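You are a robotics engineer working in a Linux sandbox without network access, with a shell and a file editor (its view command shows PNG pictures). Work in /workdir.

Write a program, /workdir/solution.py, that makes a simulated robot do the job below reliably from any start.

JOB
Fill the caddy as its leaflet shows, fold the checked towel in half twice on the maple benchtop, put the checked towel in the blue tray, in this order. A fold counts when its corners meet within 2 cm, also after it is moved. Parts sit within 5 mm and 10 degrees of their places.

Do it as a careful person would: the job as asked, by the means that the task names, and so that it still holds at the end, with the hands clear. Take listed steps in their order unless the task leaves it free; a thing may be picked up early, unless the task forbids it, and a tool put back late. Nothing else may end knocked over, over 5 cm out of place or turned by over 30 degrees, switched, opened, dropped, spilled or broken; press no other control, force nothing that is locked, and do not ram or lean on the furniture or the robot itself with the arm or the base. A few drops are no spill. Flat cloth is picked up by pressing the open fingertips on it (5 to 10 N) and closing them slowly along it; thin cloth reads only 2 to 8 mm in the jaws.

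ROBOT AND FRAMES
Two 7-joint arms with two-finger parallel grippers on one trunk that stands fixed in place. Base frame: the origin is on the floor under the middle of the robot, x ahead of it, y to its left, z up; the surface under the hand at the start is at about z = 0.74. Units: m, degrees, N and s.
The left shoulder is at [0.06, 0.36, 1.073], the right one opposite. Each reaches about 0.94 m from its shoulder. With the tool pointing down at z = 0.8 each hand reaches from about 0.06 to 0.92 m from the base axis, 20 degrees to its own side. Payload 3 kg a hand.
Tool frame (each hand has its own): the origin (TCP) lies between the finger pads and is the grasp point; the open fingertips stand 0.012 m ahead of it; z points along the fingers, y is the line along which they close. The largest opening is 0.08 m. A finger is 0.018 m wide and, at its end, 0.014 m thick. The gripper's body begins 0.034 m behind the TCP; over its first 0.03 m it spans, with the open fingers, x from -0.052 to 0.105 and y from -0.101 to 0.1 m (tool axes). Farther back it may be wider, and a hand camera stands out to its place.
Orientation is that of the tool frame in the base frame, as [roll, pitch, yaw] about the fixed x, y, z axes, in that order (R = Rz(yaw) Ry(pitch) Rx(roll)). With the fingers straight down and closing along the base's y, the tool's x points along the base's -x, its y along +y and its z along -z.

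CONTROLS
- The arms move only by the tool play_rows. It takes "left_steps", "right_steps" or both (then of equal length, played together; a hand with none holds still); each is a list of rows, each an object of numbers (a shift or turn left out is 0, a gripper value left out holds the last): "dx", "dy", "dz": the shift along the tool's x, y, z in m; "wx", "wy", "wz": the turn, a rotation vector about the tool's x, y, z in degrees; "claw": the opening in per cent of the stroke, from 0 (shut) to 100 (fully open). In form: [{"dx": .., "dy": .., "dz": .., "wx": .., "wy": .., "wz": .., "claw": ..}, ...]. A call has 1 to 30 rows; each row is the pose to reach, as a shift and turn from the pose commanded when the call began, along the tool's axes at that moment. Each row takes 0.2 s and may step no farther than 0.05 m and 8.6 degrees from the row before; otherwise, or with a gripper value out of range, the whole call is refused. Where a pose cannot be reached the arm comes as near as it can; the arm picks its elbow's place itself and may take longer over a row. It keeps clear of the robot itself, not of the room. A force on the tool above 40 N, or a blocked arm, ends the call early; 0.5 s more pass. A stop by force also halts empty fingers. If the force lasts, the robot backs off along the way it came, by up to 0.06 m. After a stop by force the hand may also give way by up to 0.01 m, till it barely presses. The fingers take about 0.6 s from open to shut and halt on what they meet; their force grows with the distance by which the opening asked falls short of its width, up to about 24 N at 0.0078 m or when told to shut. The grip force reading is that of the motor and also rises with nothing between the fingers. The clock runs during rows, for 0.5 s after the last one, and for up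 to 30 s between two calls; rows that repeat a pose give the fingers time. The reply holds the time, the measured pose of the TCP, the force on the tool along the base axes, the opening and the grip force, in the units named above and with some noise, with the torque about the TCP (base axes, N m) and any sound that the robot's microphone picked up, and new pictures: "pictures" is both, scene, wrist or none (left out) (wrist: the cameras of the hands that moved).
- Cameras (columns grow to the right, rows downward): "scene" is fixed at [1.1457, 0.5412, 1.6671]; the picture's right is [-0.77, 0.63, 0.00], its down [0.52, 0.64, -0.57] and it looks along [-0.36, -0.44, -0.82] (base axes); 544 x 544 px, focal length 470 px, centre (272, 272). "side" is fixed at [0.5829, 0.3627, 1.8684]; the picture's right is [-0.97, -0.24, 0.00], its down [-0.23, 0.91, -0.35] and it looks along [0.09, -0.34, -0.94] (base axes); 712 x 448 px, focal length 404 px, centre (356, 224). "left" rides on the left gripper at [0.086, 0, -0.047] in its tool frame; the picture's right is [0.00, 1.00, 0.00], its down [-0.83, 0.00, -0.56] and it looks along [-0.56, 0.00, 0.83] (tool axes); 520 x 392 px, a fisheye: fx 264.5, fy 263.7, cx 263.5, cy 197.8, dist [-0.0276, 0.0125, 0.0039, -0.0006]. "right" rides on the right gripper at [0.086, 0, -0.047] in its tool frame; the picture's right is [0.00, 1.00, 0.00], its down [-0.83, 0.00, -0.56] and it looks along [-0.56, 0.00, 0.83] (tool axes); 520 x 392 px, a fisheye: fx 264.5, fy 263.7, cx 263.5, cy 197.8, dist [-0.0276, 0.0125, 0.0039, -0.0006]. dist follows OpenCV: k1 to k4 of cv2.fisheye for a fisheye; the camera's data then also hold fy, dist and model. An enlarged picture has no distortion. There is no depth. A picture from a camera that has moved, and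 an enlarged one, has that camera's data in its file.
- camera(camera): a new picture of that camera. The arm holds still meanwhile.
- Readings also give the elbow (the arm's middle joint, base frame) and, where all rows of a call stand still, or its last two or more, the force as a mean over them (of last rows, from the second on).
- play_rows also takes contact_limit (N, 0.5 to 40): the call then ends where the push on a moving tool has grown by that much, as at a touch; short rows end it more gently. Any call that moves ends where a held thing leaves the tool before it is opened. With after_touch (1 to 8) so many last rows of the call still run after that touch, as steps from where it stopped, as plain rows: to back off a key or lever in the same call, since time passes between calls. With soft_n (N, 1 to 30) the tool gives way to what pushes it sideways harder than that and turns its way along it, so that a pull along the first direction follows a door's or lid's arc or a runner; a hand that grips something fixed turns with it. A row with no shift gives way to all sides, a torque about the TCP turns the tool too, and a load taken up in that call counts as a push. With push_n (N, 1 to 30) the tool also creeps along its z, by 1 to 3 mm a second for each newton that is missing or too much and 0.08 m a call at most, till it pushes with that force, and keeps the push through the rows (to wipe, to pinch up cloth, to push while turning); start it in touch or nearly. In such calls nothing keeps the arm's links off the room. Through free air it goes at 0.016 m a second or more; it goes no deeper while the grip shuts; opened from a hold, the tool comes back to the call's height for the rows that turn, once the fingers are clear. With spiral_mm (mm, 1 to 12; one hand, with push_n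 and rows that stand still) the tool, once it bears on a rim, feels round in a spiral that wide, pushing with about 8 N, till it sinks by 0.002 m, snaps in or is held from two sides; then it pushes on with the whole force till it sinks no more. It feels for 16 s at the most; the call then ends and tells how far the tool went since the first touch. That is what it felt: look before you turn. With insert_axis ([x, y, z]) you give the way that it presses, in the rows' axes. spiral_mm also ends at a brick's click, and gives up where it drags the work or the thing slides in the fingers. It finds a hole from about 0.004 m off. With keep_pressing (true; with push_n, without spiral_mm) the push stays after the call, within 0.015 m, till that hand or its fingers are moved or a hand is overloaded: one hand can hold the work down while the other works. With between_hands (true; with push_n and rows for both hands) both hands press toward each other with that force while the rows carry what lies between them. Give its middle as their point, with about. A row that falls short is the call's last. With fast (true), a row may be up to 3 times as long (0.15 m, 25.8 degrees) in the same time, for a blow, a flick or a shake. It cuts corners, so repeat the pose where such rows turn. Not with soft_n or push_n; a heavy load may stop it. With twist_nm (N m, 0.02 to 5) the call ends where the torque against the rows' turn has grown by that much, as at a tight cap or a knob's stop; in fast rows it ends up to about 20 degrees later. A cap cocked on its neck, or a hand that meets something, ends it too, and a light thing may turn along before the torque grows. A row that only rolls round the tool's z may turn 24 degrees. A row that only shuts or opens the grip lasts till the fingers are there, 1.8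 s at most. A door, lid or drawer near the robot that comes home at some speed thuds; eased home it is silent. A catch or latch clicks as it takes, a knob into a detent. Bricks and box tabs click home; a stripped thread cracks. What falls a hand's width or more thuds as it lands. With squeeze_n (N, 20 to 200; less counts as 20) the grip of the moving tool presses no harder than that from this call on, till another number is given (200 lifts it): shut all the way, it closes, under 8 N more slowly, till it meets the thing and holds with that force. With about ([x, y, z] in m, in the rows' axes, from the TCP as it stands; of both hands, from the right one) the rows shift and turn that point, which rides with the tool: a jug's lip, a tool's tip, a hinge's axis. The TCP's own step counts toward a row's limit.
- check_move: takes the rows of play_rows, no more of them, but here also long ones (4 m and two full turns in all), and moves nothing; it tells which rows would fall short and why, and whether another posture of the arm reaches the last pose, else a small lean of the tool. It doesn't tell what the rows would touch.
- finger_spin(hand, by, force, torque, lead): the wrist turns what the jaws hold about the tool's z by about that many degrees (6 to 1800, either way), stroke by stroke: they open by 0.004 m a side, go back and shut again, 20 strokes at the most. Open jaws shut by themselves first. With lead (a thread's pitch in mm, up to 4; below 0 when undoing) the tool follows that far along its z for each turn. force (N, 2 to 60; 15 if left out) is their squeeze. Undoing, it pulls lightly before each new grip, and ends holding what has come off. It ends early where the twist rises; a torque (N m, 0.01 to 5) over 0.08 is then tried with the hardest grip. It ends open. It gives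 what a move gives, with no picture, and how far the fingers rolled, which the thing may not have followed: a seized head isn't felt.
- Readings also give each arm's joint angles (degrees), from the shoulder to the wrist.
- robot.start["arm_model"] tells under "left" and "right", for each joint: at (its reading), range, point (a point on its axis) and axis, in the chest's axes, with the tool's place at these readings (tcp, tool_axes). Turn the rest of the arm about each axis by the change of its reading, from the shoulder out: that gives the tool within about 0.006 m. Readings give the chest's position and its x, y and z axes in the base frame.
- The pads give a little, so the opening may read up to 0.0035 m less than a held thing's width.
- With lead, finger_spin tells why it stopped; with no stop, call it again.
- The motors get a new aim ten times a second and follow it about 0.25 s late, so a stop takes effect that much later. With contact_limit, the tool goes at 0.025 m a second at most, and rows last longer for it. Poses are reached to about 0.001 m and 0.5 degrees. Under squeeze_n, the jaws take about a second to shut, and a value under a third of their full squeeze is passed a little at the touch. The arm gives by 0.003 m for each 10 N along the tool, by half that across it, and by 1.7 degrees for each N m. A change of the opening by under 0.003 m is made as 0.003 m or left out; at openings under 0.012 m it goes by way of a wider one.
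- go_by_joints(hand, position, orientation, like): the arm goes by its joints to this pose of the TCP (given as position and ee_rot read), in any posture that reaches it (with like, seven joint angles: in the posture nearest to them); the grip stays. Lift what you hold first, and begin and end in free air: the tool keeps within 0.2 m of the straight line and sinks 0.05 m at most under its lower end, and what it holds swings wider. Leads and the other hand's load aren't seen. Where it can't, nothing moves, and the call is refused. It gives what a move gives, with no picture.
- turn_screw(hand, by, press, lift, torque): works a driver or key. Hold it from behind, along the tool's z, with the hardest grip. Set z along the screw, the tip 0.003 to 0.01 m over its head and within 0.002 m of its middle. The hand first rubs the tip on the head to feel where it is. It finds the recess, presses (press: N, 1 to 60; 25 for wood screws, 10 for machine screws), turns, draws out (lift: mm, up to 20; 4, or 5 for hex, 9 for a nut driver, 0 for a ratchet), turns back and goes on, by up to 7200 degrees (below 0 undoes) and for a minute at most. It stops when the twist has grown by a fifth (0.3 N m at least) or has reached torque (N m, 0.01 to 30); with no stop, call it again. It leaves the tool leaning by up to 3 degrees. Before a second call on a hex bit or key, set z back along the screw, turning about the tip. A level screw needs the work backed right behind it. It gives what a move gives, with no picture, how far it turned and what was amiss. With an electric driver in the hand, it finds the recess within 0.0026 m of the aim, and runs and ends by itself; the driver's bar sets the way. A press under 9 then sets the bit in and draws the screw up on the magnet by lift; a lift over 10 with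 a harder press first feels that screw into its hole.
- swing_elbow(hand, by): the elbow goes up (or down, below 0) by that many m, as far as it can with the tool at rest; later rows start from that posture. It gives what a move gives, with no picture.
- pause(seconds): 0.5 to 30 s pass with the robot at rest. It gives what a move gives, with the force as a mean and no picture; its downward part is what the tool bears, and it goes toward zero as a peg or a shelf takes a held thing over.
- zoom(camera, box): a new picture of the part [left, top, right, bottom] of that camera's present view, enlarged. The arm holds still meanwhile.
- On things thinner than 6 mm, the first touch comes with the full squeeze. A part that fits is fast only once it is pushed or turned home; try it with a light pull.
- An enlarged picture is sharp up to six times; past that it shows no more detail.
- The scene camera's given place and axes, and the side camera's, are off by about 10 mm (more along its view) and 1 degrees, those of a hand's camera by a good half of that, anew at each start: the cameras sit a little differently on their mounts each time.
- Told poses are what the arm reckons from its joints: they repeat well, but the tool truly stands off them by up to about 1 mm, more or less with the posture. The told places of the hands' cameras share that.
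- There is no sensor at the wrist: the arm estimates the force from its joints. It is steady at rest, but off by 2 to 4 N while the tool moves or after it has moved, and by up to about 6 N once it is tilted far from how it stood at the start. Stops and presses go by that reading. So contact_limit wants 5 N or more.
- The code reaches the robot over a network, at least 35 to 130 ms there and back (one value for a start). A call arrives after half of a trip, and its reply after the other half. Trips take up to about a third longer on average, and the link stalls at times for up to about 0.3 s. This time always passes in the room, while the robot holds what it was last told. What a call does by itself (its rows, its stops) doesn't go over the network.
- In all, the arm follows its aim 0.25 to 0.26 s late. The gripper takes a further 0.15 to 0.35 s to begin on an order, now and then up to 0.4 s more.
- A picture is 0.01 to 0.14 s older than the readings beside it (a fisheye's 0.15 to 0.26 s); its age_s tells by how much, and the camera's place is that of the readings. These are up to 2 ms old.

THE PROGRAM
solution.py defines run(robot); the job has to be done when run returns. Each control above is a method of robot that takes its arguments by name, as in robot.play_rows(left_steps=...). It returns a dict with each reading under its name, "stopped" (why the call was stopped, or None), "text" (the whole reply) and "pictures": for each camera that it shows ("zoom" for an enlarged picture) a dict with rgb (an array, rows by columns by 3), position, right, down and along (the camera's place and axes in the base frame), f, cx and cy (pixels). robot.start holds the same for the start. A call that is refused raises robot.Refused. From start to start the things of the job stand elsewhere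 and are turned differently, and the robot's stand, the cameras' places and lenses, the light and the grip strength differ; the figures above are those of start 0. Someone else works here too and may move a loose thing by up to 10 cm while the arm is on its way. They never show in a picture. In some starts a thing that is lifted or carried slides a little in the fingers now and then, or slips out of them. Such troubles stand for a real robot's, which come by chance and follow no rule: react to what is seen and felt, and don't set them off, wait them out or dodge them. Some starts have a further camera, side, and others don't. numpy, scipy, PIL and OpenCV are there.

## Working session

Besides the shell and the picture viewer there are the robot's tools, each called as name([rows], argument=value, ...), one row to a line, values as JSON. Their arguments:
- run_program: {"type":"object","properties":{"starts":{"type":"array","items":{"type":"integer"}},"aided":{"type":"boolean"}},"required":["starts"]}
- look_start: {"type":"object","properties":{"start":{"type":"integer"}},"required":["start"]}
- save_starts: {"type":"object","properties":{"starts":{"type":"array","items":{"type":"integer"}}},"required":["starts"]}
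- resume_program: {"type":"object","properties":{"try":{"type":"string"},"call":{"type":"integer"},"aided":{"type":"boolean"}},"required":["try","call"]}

Start 0 reads:
t: 0.0
left_position: [0.524, 0.1894, 1.0437]
left_ee_rot: [180.0, 0.0, 179.9]
left_contact_force: [0.0, 0.0, 0.0]
left_torque: [0.0, 0.0, 0.0]
left_gripper_width: 0.0799
left_grip_force: 0.0
left_joint angles: [15.3, -7.3, 4.8, 131.3, 0.7, 56.0, 19.5]
left_elbow: [0.098, 0.3423, 1.3972]
right_position: [0.5918, -0.3502, 1.0566]
right_ee_rot: [-180.0, 0.0, 179.9]
right_contact_force: [0.0, 0.0, 0.0]
right_torque: [0.0, 0.0, 0.0]
right_gripper_width: 0.0799
right_grip_force: 0.0
right_joint angles: [1.8, -1.8, -0.7, 122.9, 0.0, 58.8, 1.2]
right_elbow: [0.1321, -0.3588, 1.391]
chest position: [0.0, -0.0003, 1.0728]
chest axes: [[1.0, -0.0004, 0.0], [0.0004, 1.0, 0.0], [0.0, 0.0, 1.0]]
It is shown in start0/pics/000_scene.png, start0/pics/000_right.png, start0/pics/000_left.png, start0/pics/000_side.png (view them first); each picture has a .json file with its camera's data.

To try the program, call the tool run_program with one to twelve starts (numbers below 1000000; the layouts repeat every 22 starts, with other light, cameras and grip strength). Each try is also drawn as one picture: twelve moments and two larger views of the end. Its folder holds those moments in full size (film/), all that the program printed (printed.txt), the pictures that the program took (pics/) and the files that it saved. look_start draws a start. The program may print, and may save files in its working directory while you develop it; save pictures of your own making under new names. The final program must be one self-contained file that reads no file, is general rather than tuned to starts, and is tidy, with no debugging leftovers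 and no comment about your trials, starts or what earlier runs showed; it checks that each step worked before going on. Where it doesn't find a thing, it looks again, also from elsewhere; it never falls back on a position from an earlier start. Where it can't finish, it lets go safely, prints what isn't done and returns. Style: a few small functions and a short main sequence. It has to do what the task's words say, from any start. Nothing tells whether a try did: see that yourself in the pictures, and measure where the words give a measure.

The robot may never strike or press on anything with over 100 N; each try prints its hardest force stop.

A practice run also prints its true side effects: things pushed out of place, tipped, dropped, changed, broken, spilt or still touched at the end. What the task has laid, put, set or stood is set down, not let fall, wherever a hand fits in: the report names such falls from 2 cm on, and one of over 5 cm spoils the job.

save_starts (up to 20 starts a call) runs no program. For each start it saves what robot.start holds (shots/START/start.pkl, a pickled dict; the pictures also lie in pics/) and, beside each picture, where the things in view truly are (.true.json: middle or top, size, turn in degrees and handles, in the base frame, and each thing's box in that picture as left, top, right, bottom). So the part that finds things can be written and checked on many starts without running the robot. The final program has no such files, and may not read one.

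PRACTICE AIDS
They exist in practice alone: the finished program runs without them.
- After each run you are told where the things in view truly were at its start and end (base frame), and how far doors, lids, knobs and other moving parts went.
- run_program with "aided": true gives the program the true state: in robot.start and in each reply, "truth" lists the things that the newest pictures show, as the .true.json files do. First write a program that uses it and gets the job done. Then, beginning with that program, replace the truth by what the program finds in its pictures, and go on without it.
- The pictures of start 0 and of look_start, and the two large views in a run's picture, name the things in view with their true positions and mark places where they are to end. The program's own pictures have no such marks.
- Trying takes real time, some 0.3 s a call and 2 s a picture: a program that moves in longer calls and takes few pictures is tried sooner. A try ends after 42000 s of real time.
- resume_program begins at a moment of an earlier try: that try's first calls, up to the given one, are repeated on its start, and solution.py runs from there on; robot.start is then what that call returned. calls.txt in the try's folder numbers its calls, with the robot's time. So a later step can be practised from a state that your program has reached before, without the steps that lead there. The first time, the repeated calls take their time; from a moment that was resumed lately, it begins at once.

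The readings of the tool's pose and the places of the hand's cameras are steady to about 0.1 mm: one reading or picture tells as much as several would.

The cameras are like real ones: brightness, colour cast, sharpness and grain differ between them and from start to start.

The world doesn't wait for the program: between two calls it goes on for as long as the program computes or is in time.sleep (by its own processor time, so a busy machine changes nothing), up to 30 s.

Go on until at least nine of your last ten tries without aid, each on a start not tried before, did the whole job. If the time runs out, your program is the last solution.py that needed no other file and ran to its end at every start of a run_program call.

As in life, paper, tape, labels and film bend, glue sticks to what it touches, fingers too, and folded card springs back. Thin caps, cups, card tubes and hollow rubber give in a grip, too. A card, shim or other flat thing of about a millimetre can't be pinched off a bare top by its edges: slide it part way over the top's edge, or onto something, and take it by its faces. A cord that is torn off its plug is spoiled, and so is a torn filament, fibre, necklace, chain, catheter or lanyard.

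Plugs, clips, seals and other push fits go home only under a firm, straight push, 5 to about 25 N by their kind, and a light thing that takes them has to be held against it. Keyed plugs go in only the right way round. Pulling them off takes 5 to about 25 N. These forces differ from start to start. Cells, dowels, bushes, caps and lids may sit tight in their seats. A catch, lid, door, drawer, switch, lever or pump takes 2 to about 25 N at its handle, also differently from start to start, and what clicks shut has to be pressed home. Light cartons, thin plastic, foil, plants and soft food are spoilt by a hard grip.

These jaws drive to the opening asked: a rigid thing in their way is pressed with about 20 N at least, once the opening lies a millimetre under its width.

```bash
cd /workdir; ls -laR . | head -50; cat start0/pics/*.json; nproc; free -g; python3 -c "import numpy, scipy, cv2, PIL; print(numpy.__version__, scipy.__version__, cv2.__version__, PIL.__version__)"; python3 --version
```

```text
.:
total 16
drwxr-xr-x  4 agent agent 4096 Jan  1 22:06 .
drwxr-xr-x 22 root  root  4096 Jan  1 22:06 ..
drwxr-xr-x  2 agent agent 4096 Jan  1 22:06 pics
drwxr-xr-x  3 agent agent 4096 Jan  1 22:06 start0

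./pics:
total 8
drwxr-xr-x 2 agent agent 4096 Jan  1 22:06 .
drwxr-xr-x 4 agent agent 4096 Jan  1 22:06 ..

./start0:
total 12
drwxr-xr-x 3 agent agent 4096 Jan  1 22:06 .
drwxr-xr-x 4 agent agent 4096 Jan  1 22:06 ..
drwxr-xr-x 2 agent agent 4096 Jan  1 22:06 pics

./start0/pics:
total 1400
drwxr-xr-x 2 agent agent   4096 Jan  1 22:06 .
drwxr-xr-x 3 agent agent   4096 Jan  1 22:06 ..
-rw-r--r-- 1 agent agent    273 Jan  1  1970 000_left.json
-rw-r--r-- 1 agent agent 287475 Jan  1  1970 000_left.png
-rw-r--r-- 1 agent agent    274 Jan  1  1970 000_right.json
-rw-r--r-- 1 agent agent 255098 Jan  1  1970 000_right.png
-rw-r--r-- 1 agent agent    196 Jan  1  1970 000_scene.json
-rw-r--r-- 1 agent agent 385653 Jan  1  1970 000_scene.png
-rw-r--r-- 1 agent agent    199 Jan  1  1970 000_side.json
-rw-r--r-- 1 agent agent 470287 Jan  1  1970 000_side.png
{"position": [0.4378, 0.1892, 1.0918], "right": [0.0021, 1.0, 0.0006], "down": [0.8268, -0.0021, 0.5625], "along": [0.5625, -0.0006, -0.8268], "f": 264.5, "cx": 263.5, "cy": 197.8, "fy": 263.7, "dist": [-0.0276, 0.0125, 0.0039, -0.0006], "model": "fisheye", "age_s": 0.205}{"position": [0.5057, -0.3496, 1.1045], "right": [0.0014, 1.0, 0.0006], "down": [0.8263, -0.0015, 0.5633], "along": [0.5633, -0.0002, -0.8263], "f": 264.5, "cx": 263.5, "cy": 197.8, "fy": 263.7, "dist": [-0.0276, 0.0125, 0.0039, -0.0006], "model": "fisheye", "age_s": 0.186}{"position": [1.1457, 0.5412, 1.6671], "right": [-0.7734, 0.634, 0.0], "down": [0.5222, 0.637, -0.5671], "along": [-0.3595, -0.4386, -0.8237], "f": 469.7, "cx": 272.0, "cy": 272.0, "age_s": 0.045}{"position": [0.5829, 0.3627, 1.8684], "right": [-0.9697, -0.2444, 0.0], "down": [-0.2287, 0.9073, -0.3528], "along": [0.0862, -0.3422, -0.9357], "f": 404.4, "cx": 356.0, "cy": 224.0, "age_s": 0.037}2
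               total        used        free      shared  buff/cache   available
Mem:               3           0           3           0           0           3
Swap:              0           0           0
2.3.5 1.16.1 4.12.0 12.3.0
Python 3.13.15
```

View /workdir/start0/pics/000_scene.png

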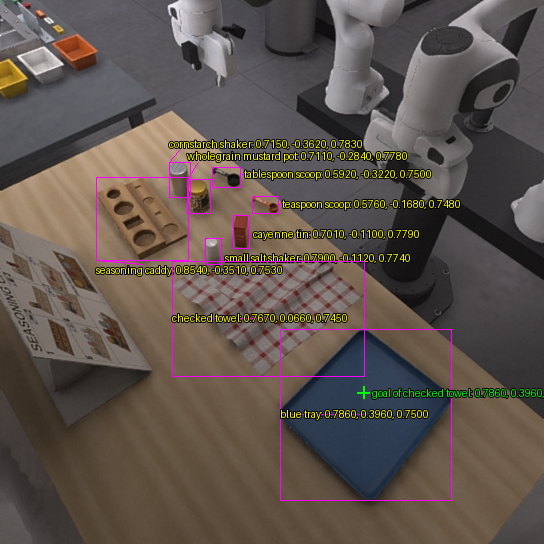

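View /workdir/start0/pics/000_right.png

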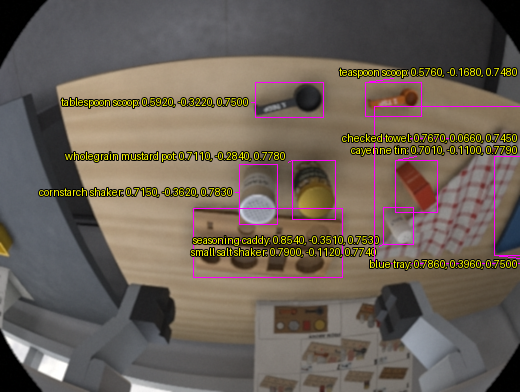

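View /workdir/start0/pics/000_left.png

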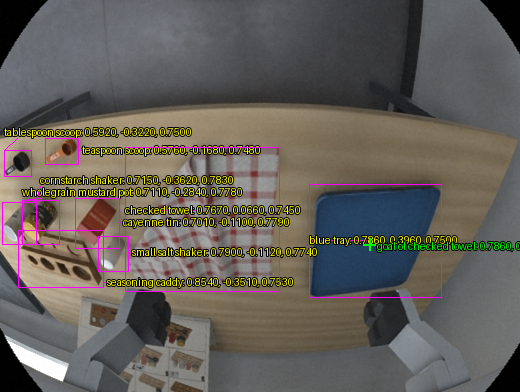

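View /workdir/start0/pics/000_side.png

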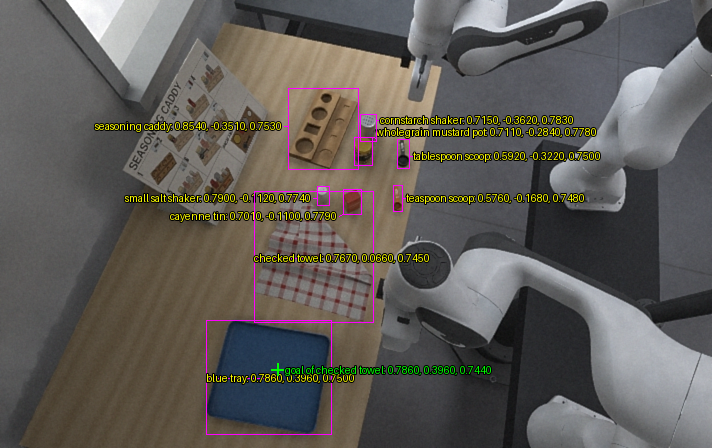

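save_starts(starts=[0,1,2,3,4,5,6,7,8,9,10,11,12,13,14,15,16,17,18,19])

```text
shots/0: start.pkl, pics/000_scene.true.json, pics/000_right.true.json, pics/000_left.true.json, pics/000_side.true.json
shots/1: start.pkl, pics/000_scene.true.json, pics/000_right.true.json, pics/000_left.true.json, pics/000_side.true.json
shots/2: start.pkl, pics/000_scene.true.json, pics/000_right.true.json, pics/000_left.true.json, pics/000_side.true.json
shots/3: start.pkl, pics/000_scene.true.json, pics/000_right.true.json, pics/000_left.true.json, pics/000_side.true.json
shots/4: start.pkl, pics/000_scene.true.json, pics/000_right.true.json, pics/000_left.true.json, pics/000_side.true.json
shots/5: start.pkl, pics/000_scene.true.json, pics/000_right.true.json, pics/000_left.true.json, pics/000_side.true.json
shots/6: start.pkl, pics/000_scene.true.json, pics/000_right.true.json, pics/000_left.true.json, pics/000_side.true.json
shots/7: start.pkl, pics/000_scene.true.json, pics/000_right.true.json, pics/000_left.true.json, pics/000_side.true.json
shots/8: start.pkl, pics/000_scene.true.json, pics/000_right.true.json, pics/000_left.true.json, pics/000_side.true.json
shots/9: start.pkl, pics/000_scene.true.json, pics/000_right.true.json, pics/000_left.true.json, pics/000_side.true.json
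shots/10: start.pkl, pics/000_scene.true.json, pics/000_right.true.json, pics/000_left.true.json, pics/000_side.true.json
shots/11: start.pkl, pics/000_scene.true.json, pics/000_right.true.json, pics/000_left.true.json, pics/000_side.true.json
shots/12: start.pkl, pics/000_scene.true.json, pics/000_right.true.json, pics/000_left.true.json, pics/000_side.true.json
shots/13: start.pkl, pics/000_scene.true.json, pics/000_right.true.json, pics/000_left.true.json, pics/000_side.true.json
shots/14: start.pkl, pics/000_scene.true.json, pics/000_right.true.json, pics/000_left.true.json, pics/000_side.true.json
shots/15: start.pkl, pics/000_scene.true.json, pics/000_right.true.json, pics/000_left.true.json, pics/000_side.true.json
shots/16: start.pkl, pics/000_scene.true.json, pics/000_right.true.json, pics/000_left.true.json, pics/000_side.true.json
shots/17: start.pkl, pics/000_scene.true.json, pics/000_right.true.json, pics/000_left.true.json, pics/000_side.true.json
shots/18: start.pkl, pics/000_scene.true.json, pics/000_right.true.json, pics/000_left.true.json, pics/000_side.true.json
shots/19: start.pkl, pics/000_scene.true.json, pics/000_right.true.json, pics/000_left.true.json, pics/000_side.true.json
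```

save_starts(starts=[20,21,22,23,24,25])

```text
shots/20: start.pkl, pics/000_scene.true.json, pics/000_right.true.json, pics/000_left.true.json, pics/000_side.true.json
shots/21: start.pkl, pics/000_scene.true.json, pics/000_right.true.json, pics/000_left.true.json, pics/000_side.true.json
shots/22: start.pkl, pics/000_scene.true.json, pics/000_right.true.json, pics/000_left.true.json, pics/000_side.true.json
shots/23: start.pkl, pics/000_scene.true.json, pics/000_right.true.json, pics/000_left.true.json, pics/000_side.true.json
shots/24: start.pkl, pics/000_scene.true.json, pics/000_right.true.json, pics/000_left.true.json, pics/000_side.true.json
shots/25: start.pkl, pics/000_scene.true.json, pics/000_right.true.json, pics/000_left.true.json, pics/000_side.true.json
```

```bash
cd /workdir; ls shots/0 shots/0/pics; cat shots/0/pics/000_scene.true.json; python3 -c "
import pickle
s=pickle.load(open('shots/0/start.pkl','rb'))
for k,v in s.items():
    if k=='pictures':
        for n,p in v.items(): print(n,{a:(b if a!='rgb' else b.shape) for a,b in p.items()})
    else: print(k,repr(v))
"
```

```text
shots/0:
pics
start.pkl

shots/0/pics:
000_left.json
000_left.png
000_left.true.json
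000_right.json
000_right.png
000_right.true.json
000_scene.json
000_scene.png
000_scene.true.json
000_side.json
000_side.png
000_side.true.json
{"time_s": 0.0, "things": [{"name": "seasoning caddy", "centre": [0.854, -0.351, 0.753], "size": [0.26, 0.136, 0.026], "yaw": -96.0, "tilt": 0, "foot_top_z": [0.74, 0.766], "box": [96, 177, 188, 260]}, {"name": "wholegrain mustard pot", "centre": [0.711, -0.284, 0.778], "size": [0.054, 0.054, 0.076], "yaw": -96.0, "tilt": 0, "foot_top_z": [0.74, 0.816], "box": [187, 179, 210, 213]}, {"name": "cayenne tin", "centre": [0.701, -0.11, 0.779], "size": [0.03, 0.043, 0.078], "yaw": -48.0, "tilt": 0, "foot_top_z": [0.74, 0.818], "box": [233, 215, 249, 248]}, {"name": "cornstarch shaker", "centre": [0.715, -0.362, 0.783], "size": [0.049, 0.049, 0.086], "yaw": -67.0, "tilt": 0, "foot_top_z": [0.74, 0.826], "box": [169, 162, 190, 197]}, {"name": "small salt shaker", "centre": [0.79, -0.112, 0.774], "size": [0.034, 0.034, 0.068], "yaw": -52.0, "tilt": 0, "foot_top_z": [0.74, 0.808], "box": [205, 238, 221, 264]}, {"name": "tablespoon scoop", "centre": [0.592, -0.322, 0.75], "size": [0.09, 0.037, 0.02], "yaw": -74.0, "tilt": 0, "foot_top_z": [0.74, 0.76], "box": [212, 167, 240, 187]}, {"name": "teaspoon scoop", "centre": [0.576, -0.168, 0.748], "size": [0.079, 0.026, 0.016], "yaw": -74.0, "tilt": 0, "foot_top_z": [0.74, 0.756], "box": [252, 196, 278, 213]}, {"name": "checked towel", "centre": [0.767, 0.066, 0.745], "corners": [[0.588, 0.092, 0.752], [0.916, -0.11, 0.741], [0.9, 0.207, 0.741], [0.588, 0.21, 0.744]], "top_z": 0.763, "own_corners": [[0.588, 0.21, 0.744], [0.809, 0.107, 0.763], [0.916, -0.11, 0.741], [0.9, 0.207, 0.741]], "lies_open": 0.65, "box": [172, 261, 364, 376]}, {"name": "maple benchtop", "top": [0.93, 0.0, 0.74], "size":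 [1.38, 0.78], "yaw": -90.0}, {"name": "linen tray", "top": [0.786, 0.396, 0.744], "size": [0.223, 0.263], "yaw": -85.0}, {"name": "blue tray", "centre": [0.786, 0.396, 0.75], "size": [0.235, 0.275, 0.02], "yaw": -85.0, "tilt": 0, "foot_top_z": [0.74, 0.76], "box": [280, 329, 451, 500]}]}stopped None
text 't: 0.0\nleft_position: [0.524, 0.1894, 1.0437]\nleft_ee_rot: [180.0, 0.0, 179.9]\nleft_contact_force: [0.0, 0.0, 0.0]\nleft_torque: [0.0, 0.0, 0.0]\nleft_gripper_width: 0.0799\nleft_grip_force: 0.0\nleft_joint angles: [15.3, -7.3, 4.8, 131.3, 0.7, 56.0, 19.5]\nleft_elbow: [0.098, 0.3423, 1.3972]\nright_position: [0.5918, -0.3502, 1.0566]\nright_ee_rot: [-180.0, 0.0, 179.9]\nright_contact_force: [0.0, 0.0, 0.0]\nright_torque: [0.0, 0.0, 0.0]\nright_gripper_width: 0.0799\nright_grip_force: 0.0\nright_joint angles: [1.8, -1.8, -0.7, 122.9, 0.0, 58.8, 1.2]\nright_elbow: [0.1321, -0.3588, 1.391]\nchest position: [0.0, -0.0003, 1.0728]\nchest axes: [[1.0, -0.0004, 0.0], [0.0004, 1.0, 0.0], [0.0, 0.0, 1.0]]'
t 0.0
left_position [0.524, 0.1894, 1.0437]
left_ee_rot [180.0, 0.0, 179.9]
left_contact_force [0.0, 0.0, 0.0]
left_torque [0.0, 0.0, 0.0]
left_gripper_width 0.0799
left_grip_force 0.0
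left_joint angles [15.3, -7.3, 4.8, 131.3, 0.7, 56.0, 19.5]
left_elbow [0.098, 0.3423, 1.3972]
right_position [0.5918, -0.3502, 1.0566]
right_ee_rot [-180.0, 0.0, 179.9]
right_contact_force [0.0, 0.0, 0.0]
right_torque [0.0, 0.0, 0.0]
right_gripper_width 0.0799
right_grip_force 0.0
right_joint angles [1.8, -1.8, -0.7, 122.9, 0.0, 58.8, 1.2]
right_elbow [0.1321, -0.3588, 1.391]
chest position [0.0, -0.0003, 1.0728]
chest axes [[1.0, -0.0004, 0.0], [0.0004, 1.0, 0.0], [0.0, 0.0, 1.0]]
scene {'position': array([1.1457, 0.5412, 1.6671]), 'right': array([-0.7734,  0.634 ,  0.    ]), 'down': array([ 0.5222,  0.637 , -0.5671]), 'along': array([-0.3595, -0.4386, -0.8237]), 'f': 469.7, 'cx': 272.0, 'cy': 272.0, 'age_s': 0.045, 'rgb': (544, 544, 3)}
right {'position': array([ 0.5057, -0.3496,  1.1045]), 'right': array([1.4e-03, 1.0e+00, 6.0e-04]), 'down': array([ 0.8263, -0.0015,  0.5633]), 'along': array([ 5.633e-01, -2.000e-04, -8.263e-01]), 'f': 264.5, 'cx': 263.5, 'cy': 197.8, 'fy': 263.7, 'dist': array([-0.0276,  0.0125,  0.0039, -0.0006]), 'model': 'fisheye', 'age_s': 0.186, 'rgb': (392, 520, 3)}
left {'position': array([0.4378, 0.1892, 1.0918]), 'right': array([2.1e-03, 1.0e+00, 6.0e-04]), 'down': array([ 0.8268, -0.0021,  0.5625]), 'along': array([ 5.625e-01, -6.000e-04, -8.268e-01]), 'f': 264.5, 'cx': 263.5, 'cy': 197.8, 'fy': 263.7, 'dist': array([-0.0276,  0.0125,  0.0039, -0.0006]), 'model': 'fisheye', 'age_s': 0.205, 'rgb': (392, 520, 3)}
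side {'position': array([0.5829, 0.3627, 1.8684]), 'right': array([-0.9697, -0.2444,  0.    ]), 'down': array([-0.2287,  0.9073, -0.3528]), 'along': array([ 0.0862, -0.3422, -0.9357]), 'f': 404.4, 'cx': 356.0, 'cy': 224.0, 'age_s': 0.037, 'rgb': (448, 712, 3)}
arm_model {'left': {'at': [15.32, -7.31, 4.76, 131.26, 0.73, 56.04, 19.52], 'range': [[-164.0, 164.0], [-99.0, 99.0], [-164.0, 164.0], [6.0, 174.0], [-164.0, 164.0], [-33.0, 179.0], [-209.0, 119.0]], 'point': [[0.06, 0.36, 0.0], [0.06, 0.36, 0.0], [0.0212, 0.3706, 0.3134], [0.098, 0.3425, 0.3239], [0.4411, 0.219, 0.1777], [0.4411, 0.219, 0.1777], [0.5239, 0.1895, 0.0707]], 'axis': [[0.0, 0.0, -1.0], [0.2642, 0.9645, 0.0], [0.1228, -0.0336, -0.9919], [0.3426, 0.9394, 0.0106], [-0.7811, 0.2786, 0.5588], [0.336, 0.9419, 0.0], [0.0002, -0.0001, 1.0]], 'slides': [False, False, False, False, False, False, False], 'tcp': [0.5239, 0.1895, -0.0293], 'tool_axes': [[-1.0, 0.0019, 0.0002], [0.0019, 1.0, 0.0001], [-0.0002, 0.0001, -1.0]]}, 'right': {'at': [1.8, -1.81, -0.71, 122.94, -0.02, 58.84, 1.18], 'range': [[-164.0, 164.0], [-99.0, 99.0], [-164.0, 164.0], [6.0, 174.0], [-164.0, 164.0], [-33.0, 179.0], [-209.0, 119.0]], 'point': [[0.06, -0.36, 0.0], [0.06, -0.36, 0.0], [0.05, -0.3603, 0.3158], [0.1325, -0.3587, 0.3184], [0.5038, -0.3516, 0.1905], [0.5038, -0.3516, 0.1905], [0.5918, -0.3499, 0.0836]], 'axis': [[0.0, 0.0, 1.0], [-0.0314, 0.9995, 0.0], [-0.0315, -0.001, 0.9995], [-0.019, 0.9998, 0.0004], [0.8558, 0.0165, -0.517], [-0.0192, 0.9998, 0.0001], [0.0006, 0.0001, -1.0]], 'slides': [False, False, False, False, False, False, False], 'tcp': [0.5919, -0.3499, -0.0164], 'tool_axes': [[-1.0, 0.0014, -0.0006], [0.0014, 1.0, 0.0001], [0.0006, 0.0001, -1.0]]}}
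```

```bash
cd /workdir; mkdir -p view; python3 -c "
import cv2,numpy as np
for g in range(3):
    ims=[]
    for i in range(g*9,g*9+9):
        im=cv2.imread(f'shots/{min(i,25)}/pics/000_scene.png')
        im=cv2.resize(im,(544,544))
        cv2.putText(im,str(i),(5,25),0,1,(0,255,255),2)
        ims.append(im)
    cv2.imwrite(f'view/scene{g}.png',np.vstack([np.hstack(ims[j*3:j*3+3]) for j in range(3)]))
"
```

```text
(no output)
```

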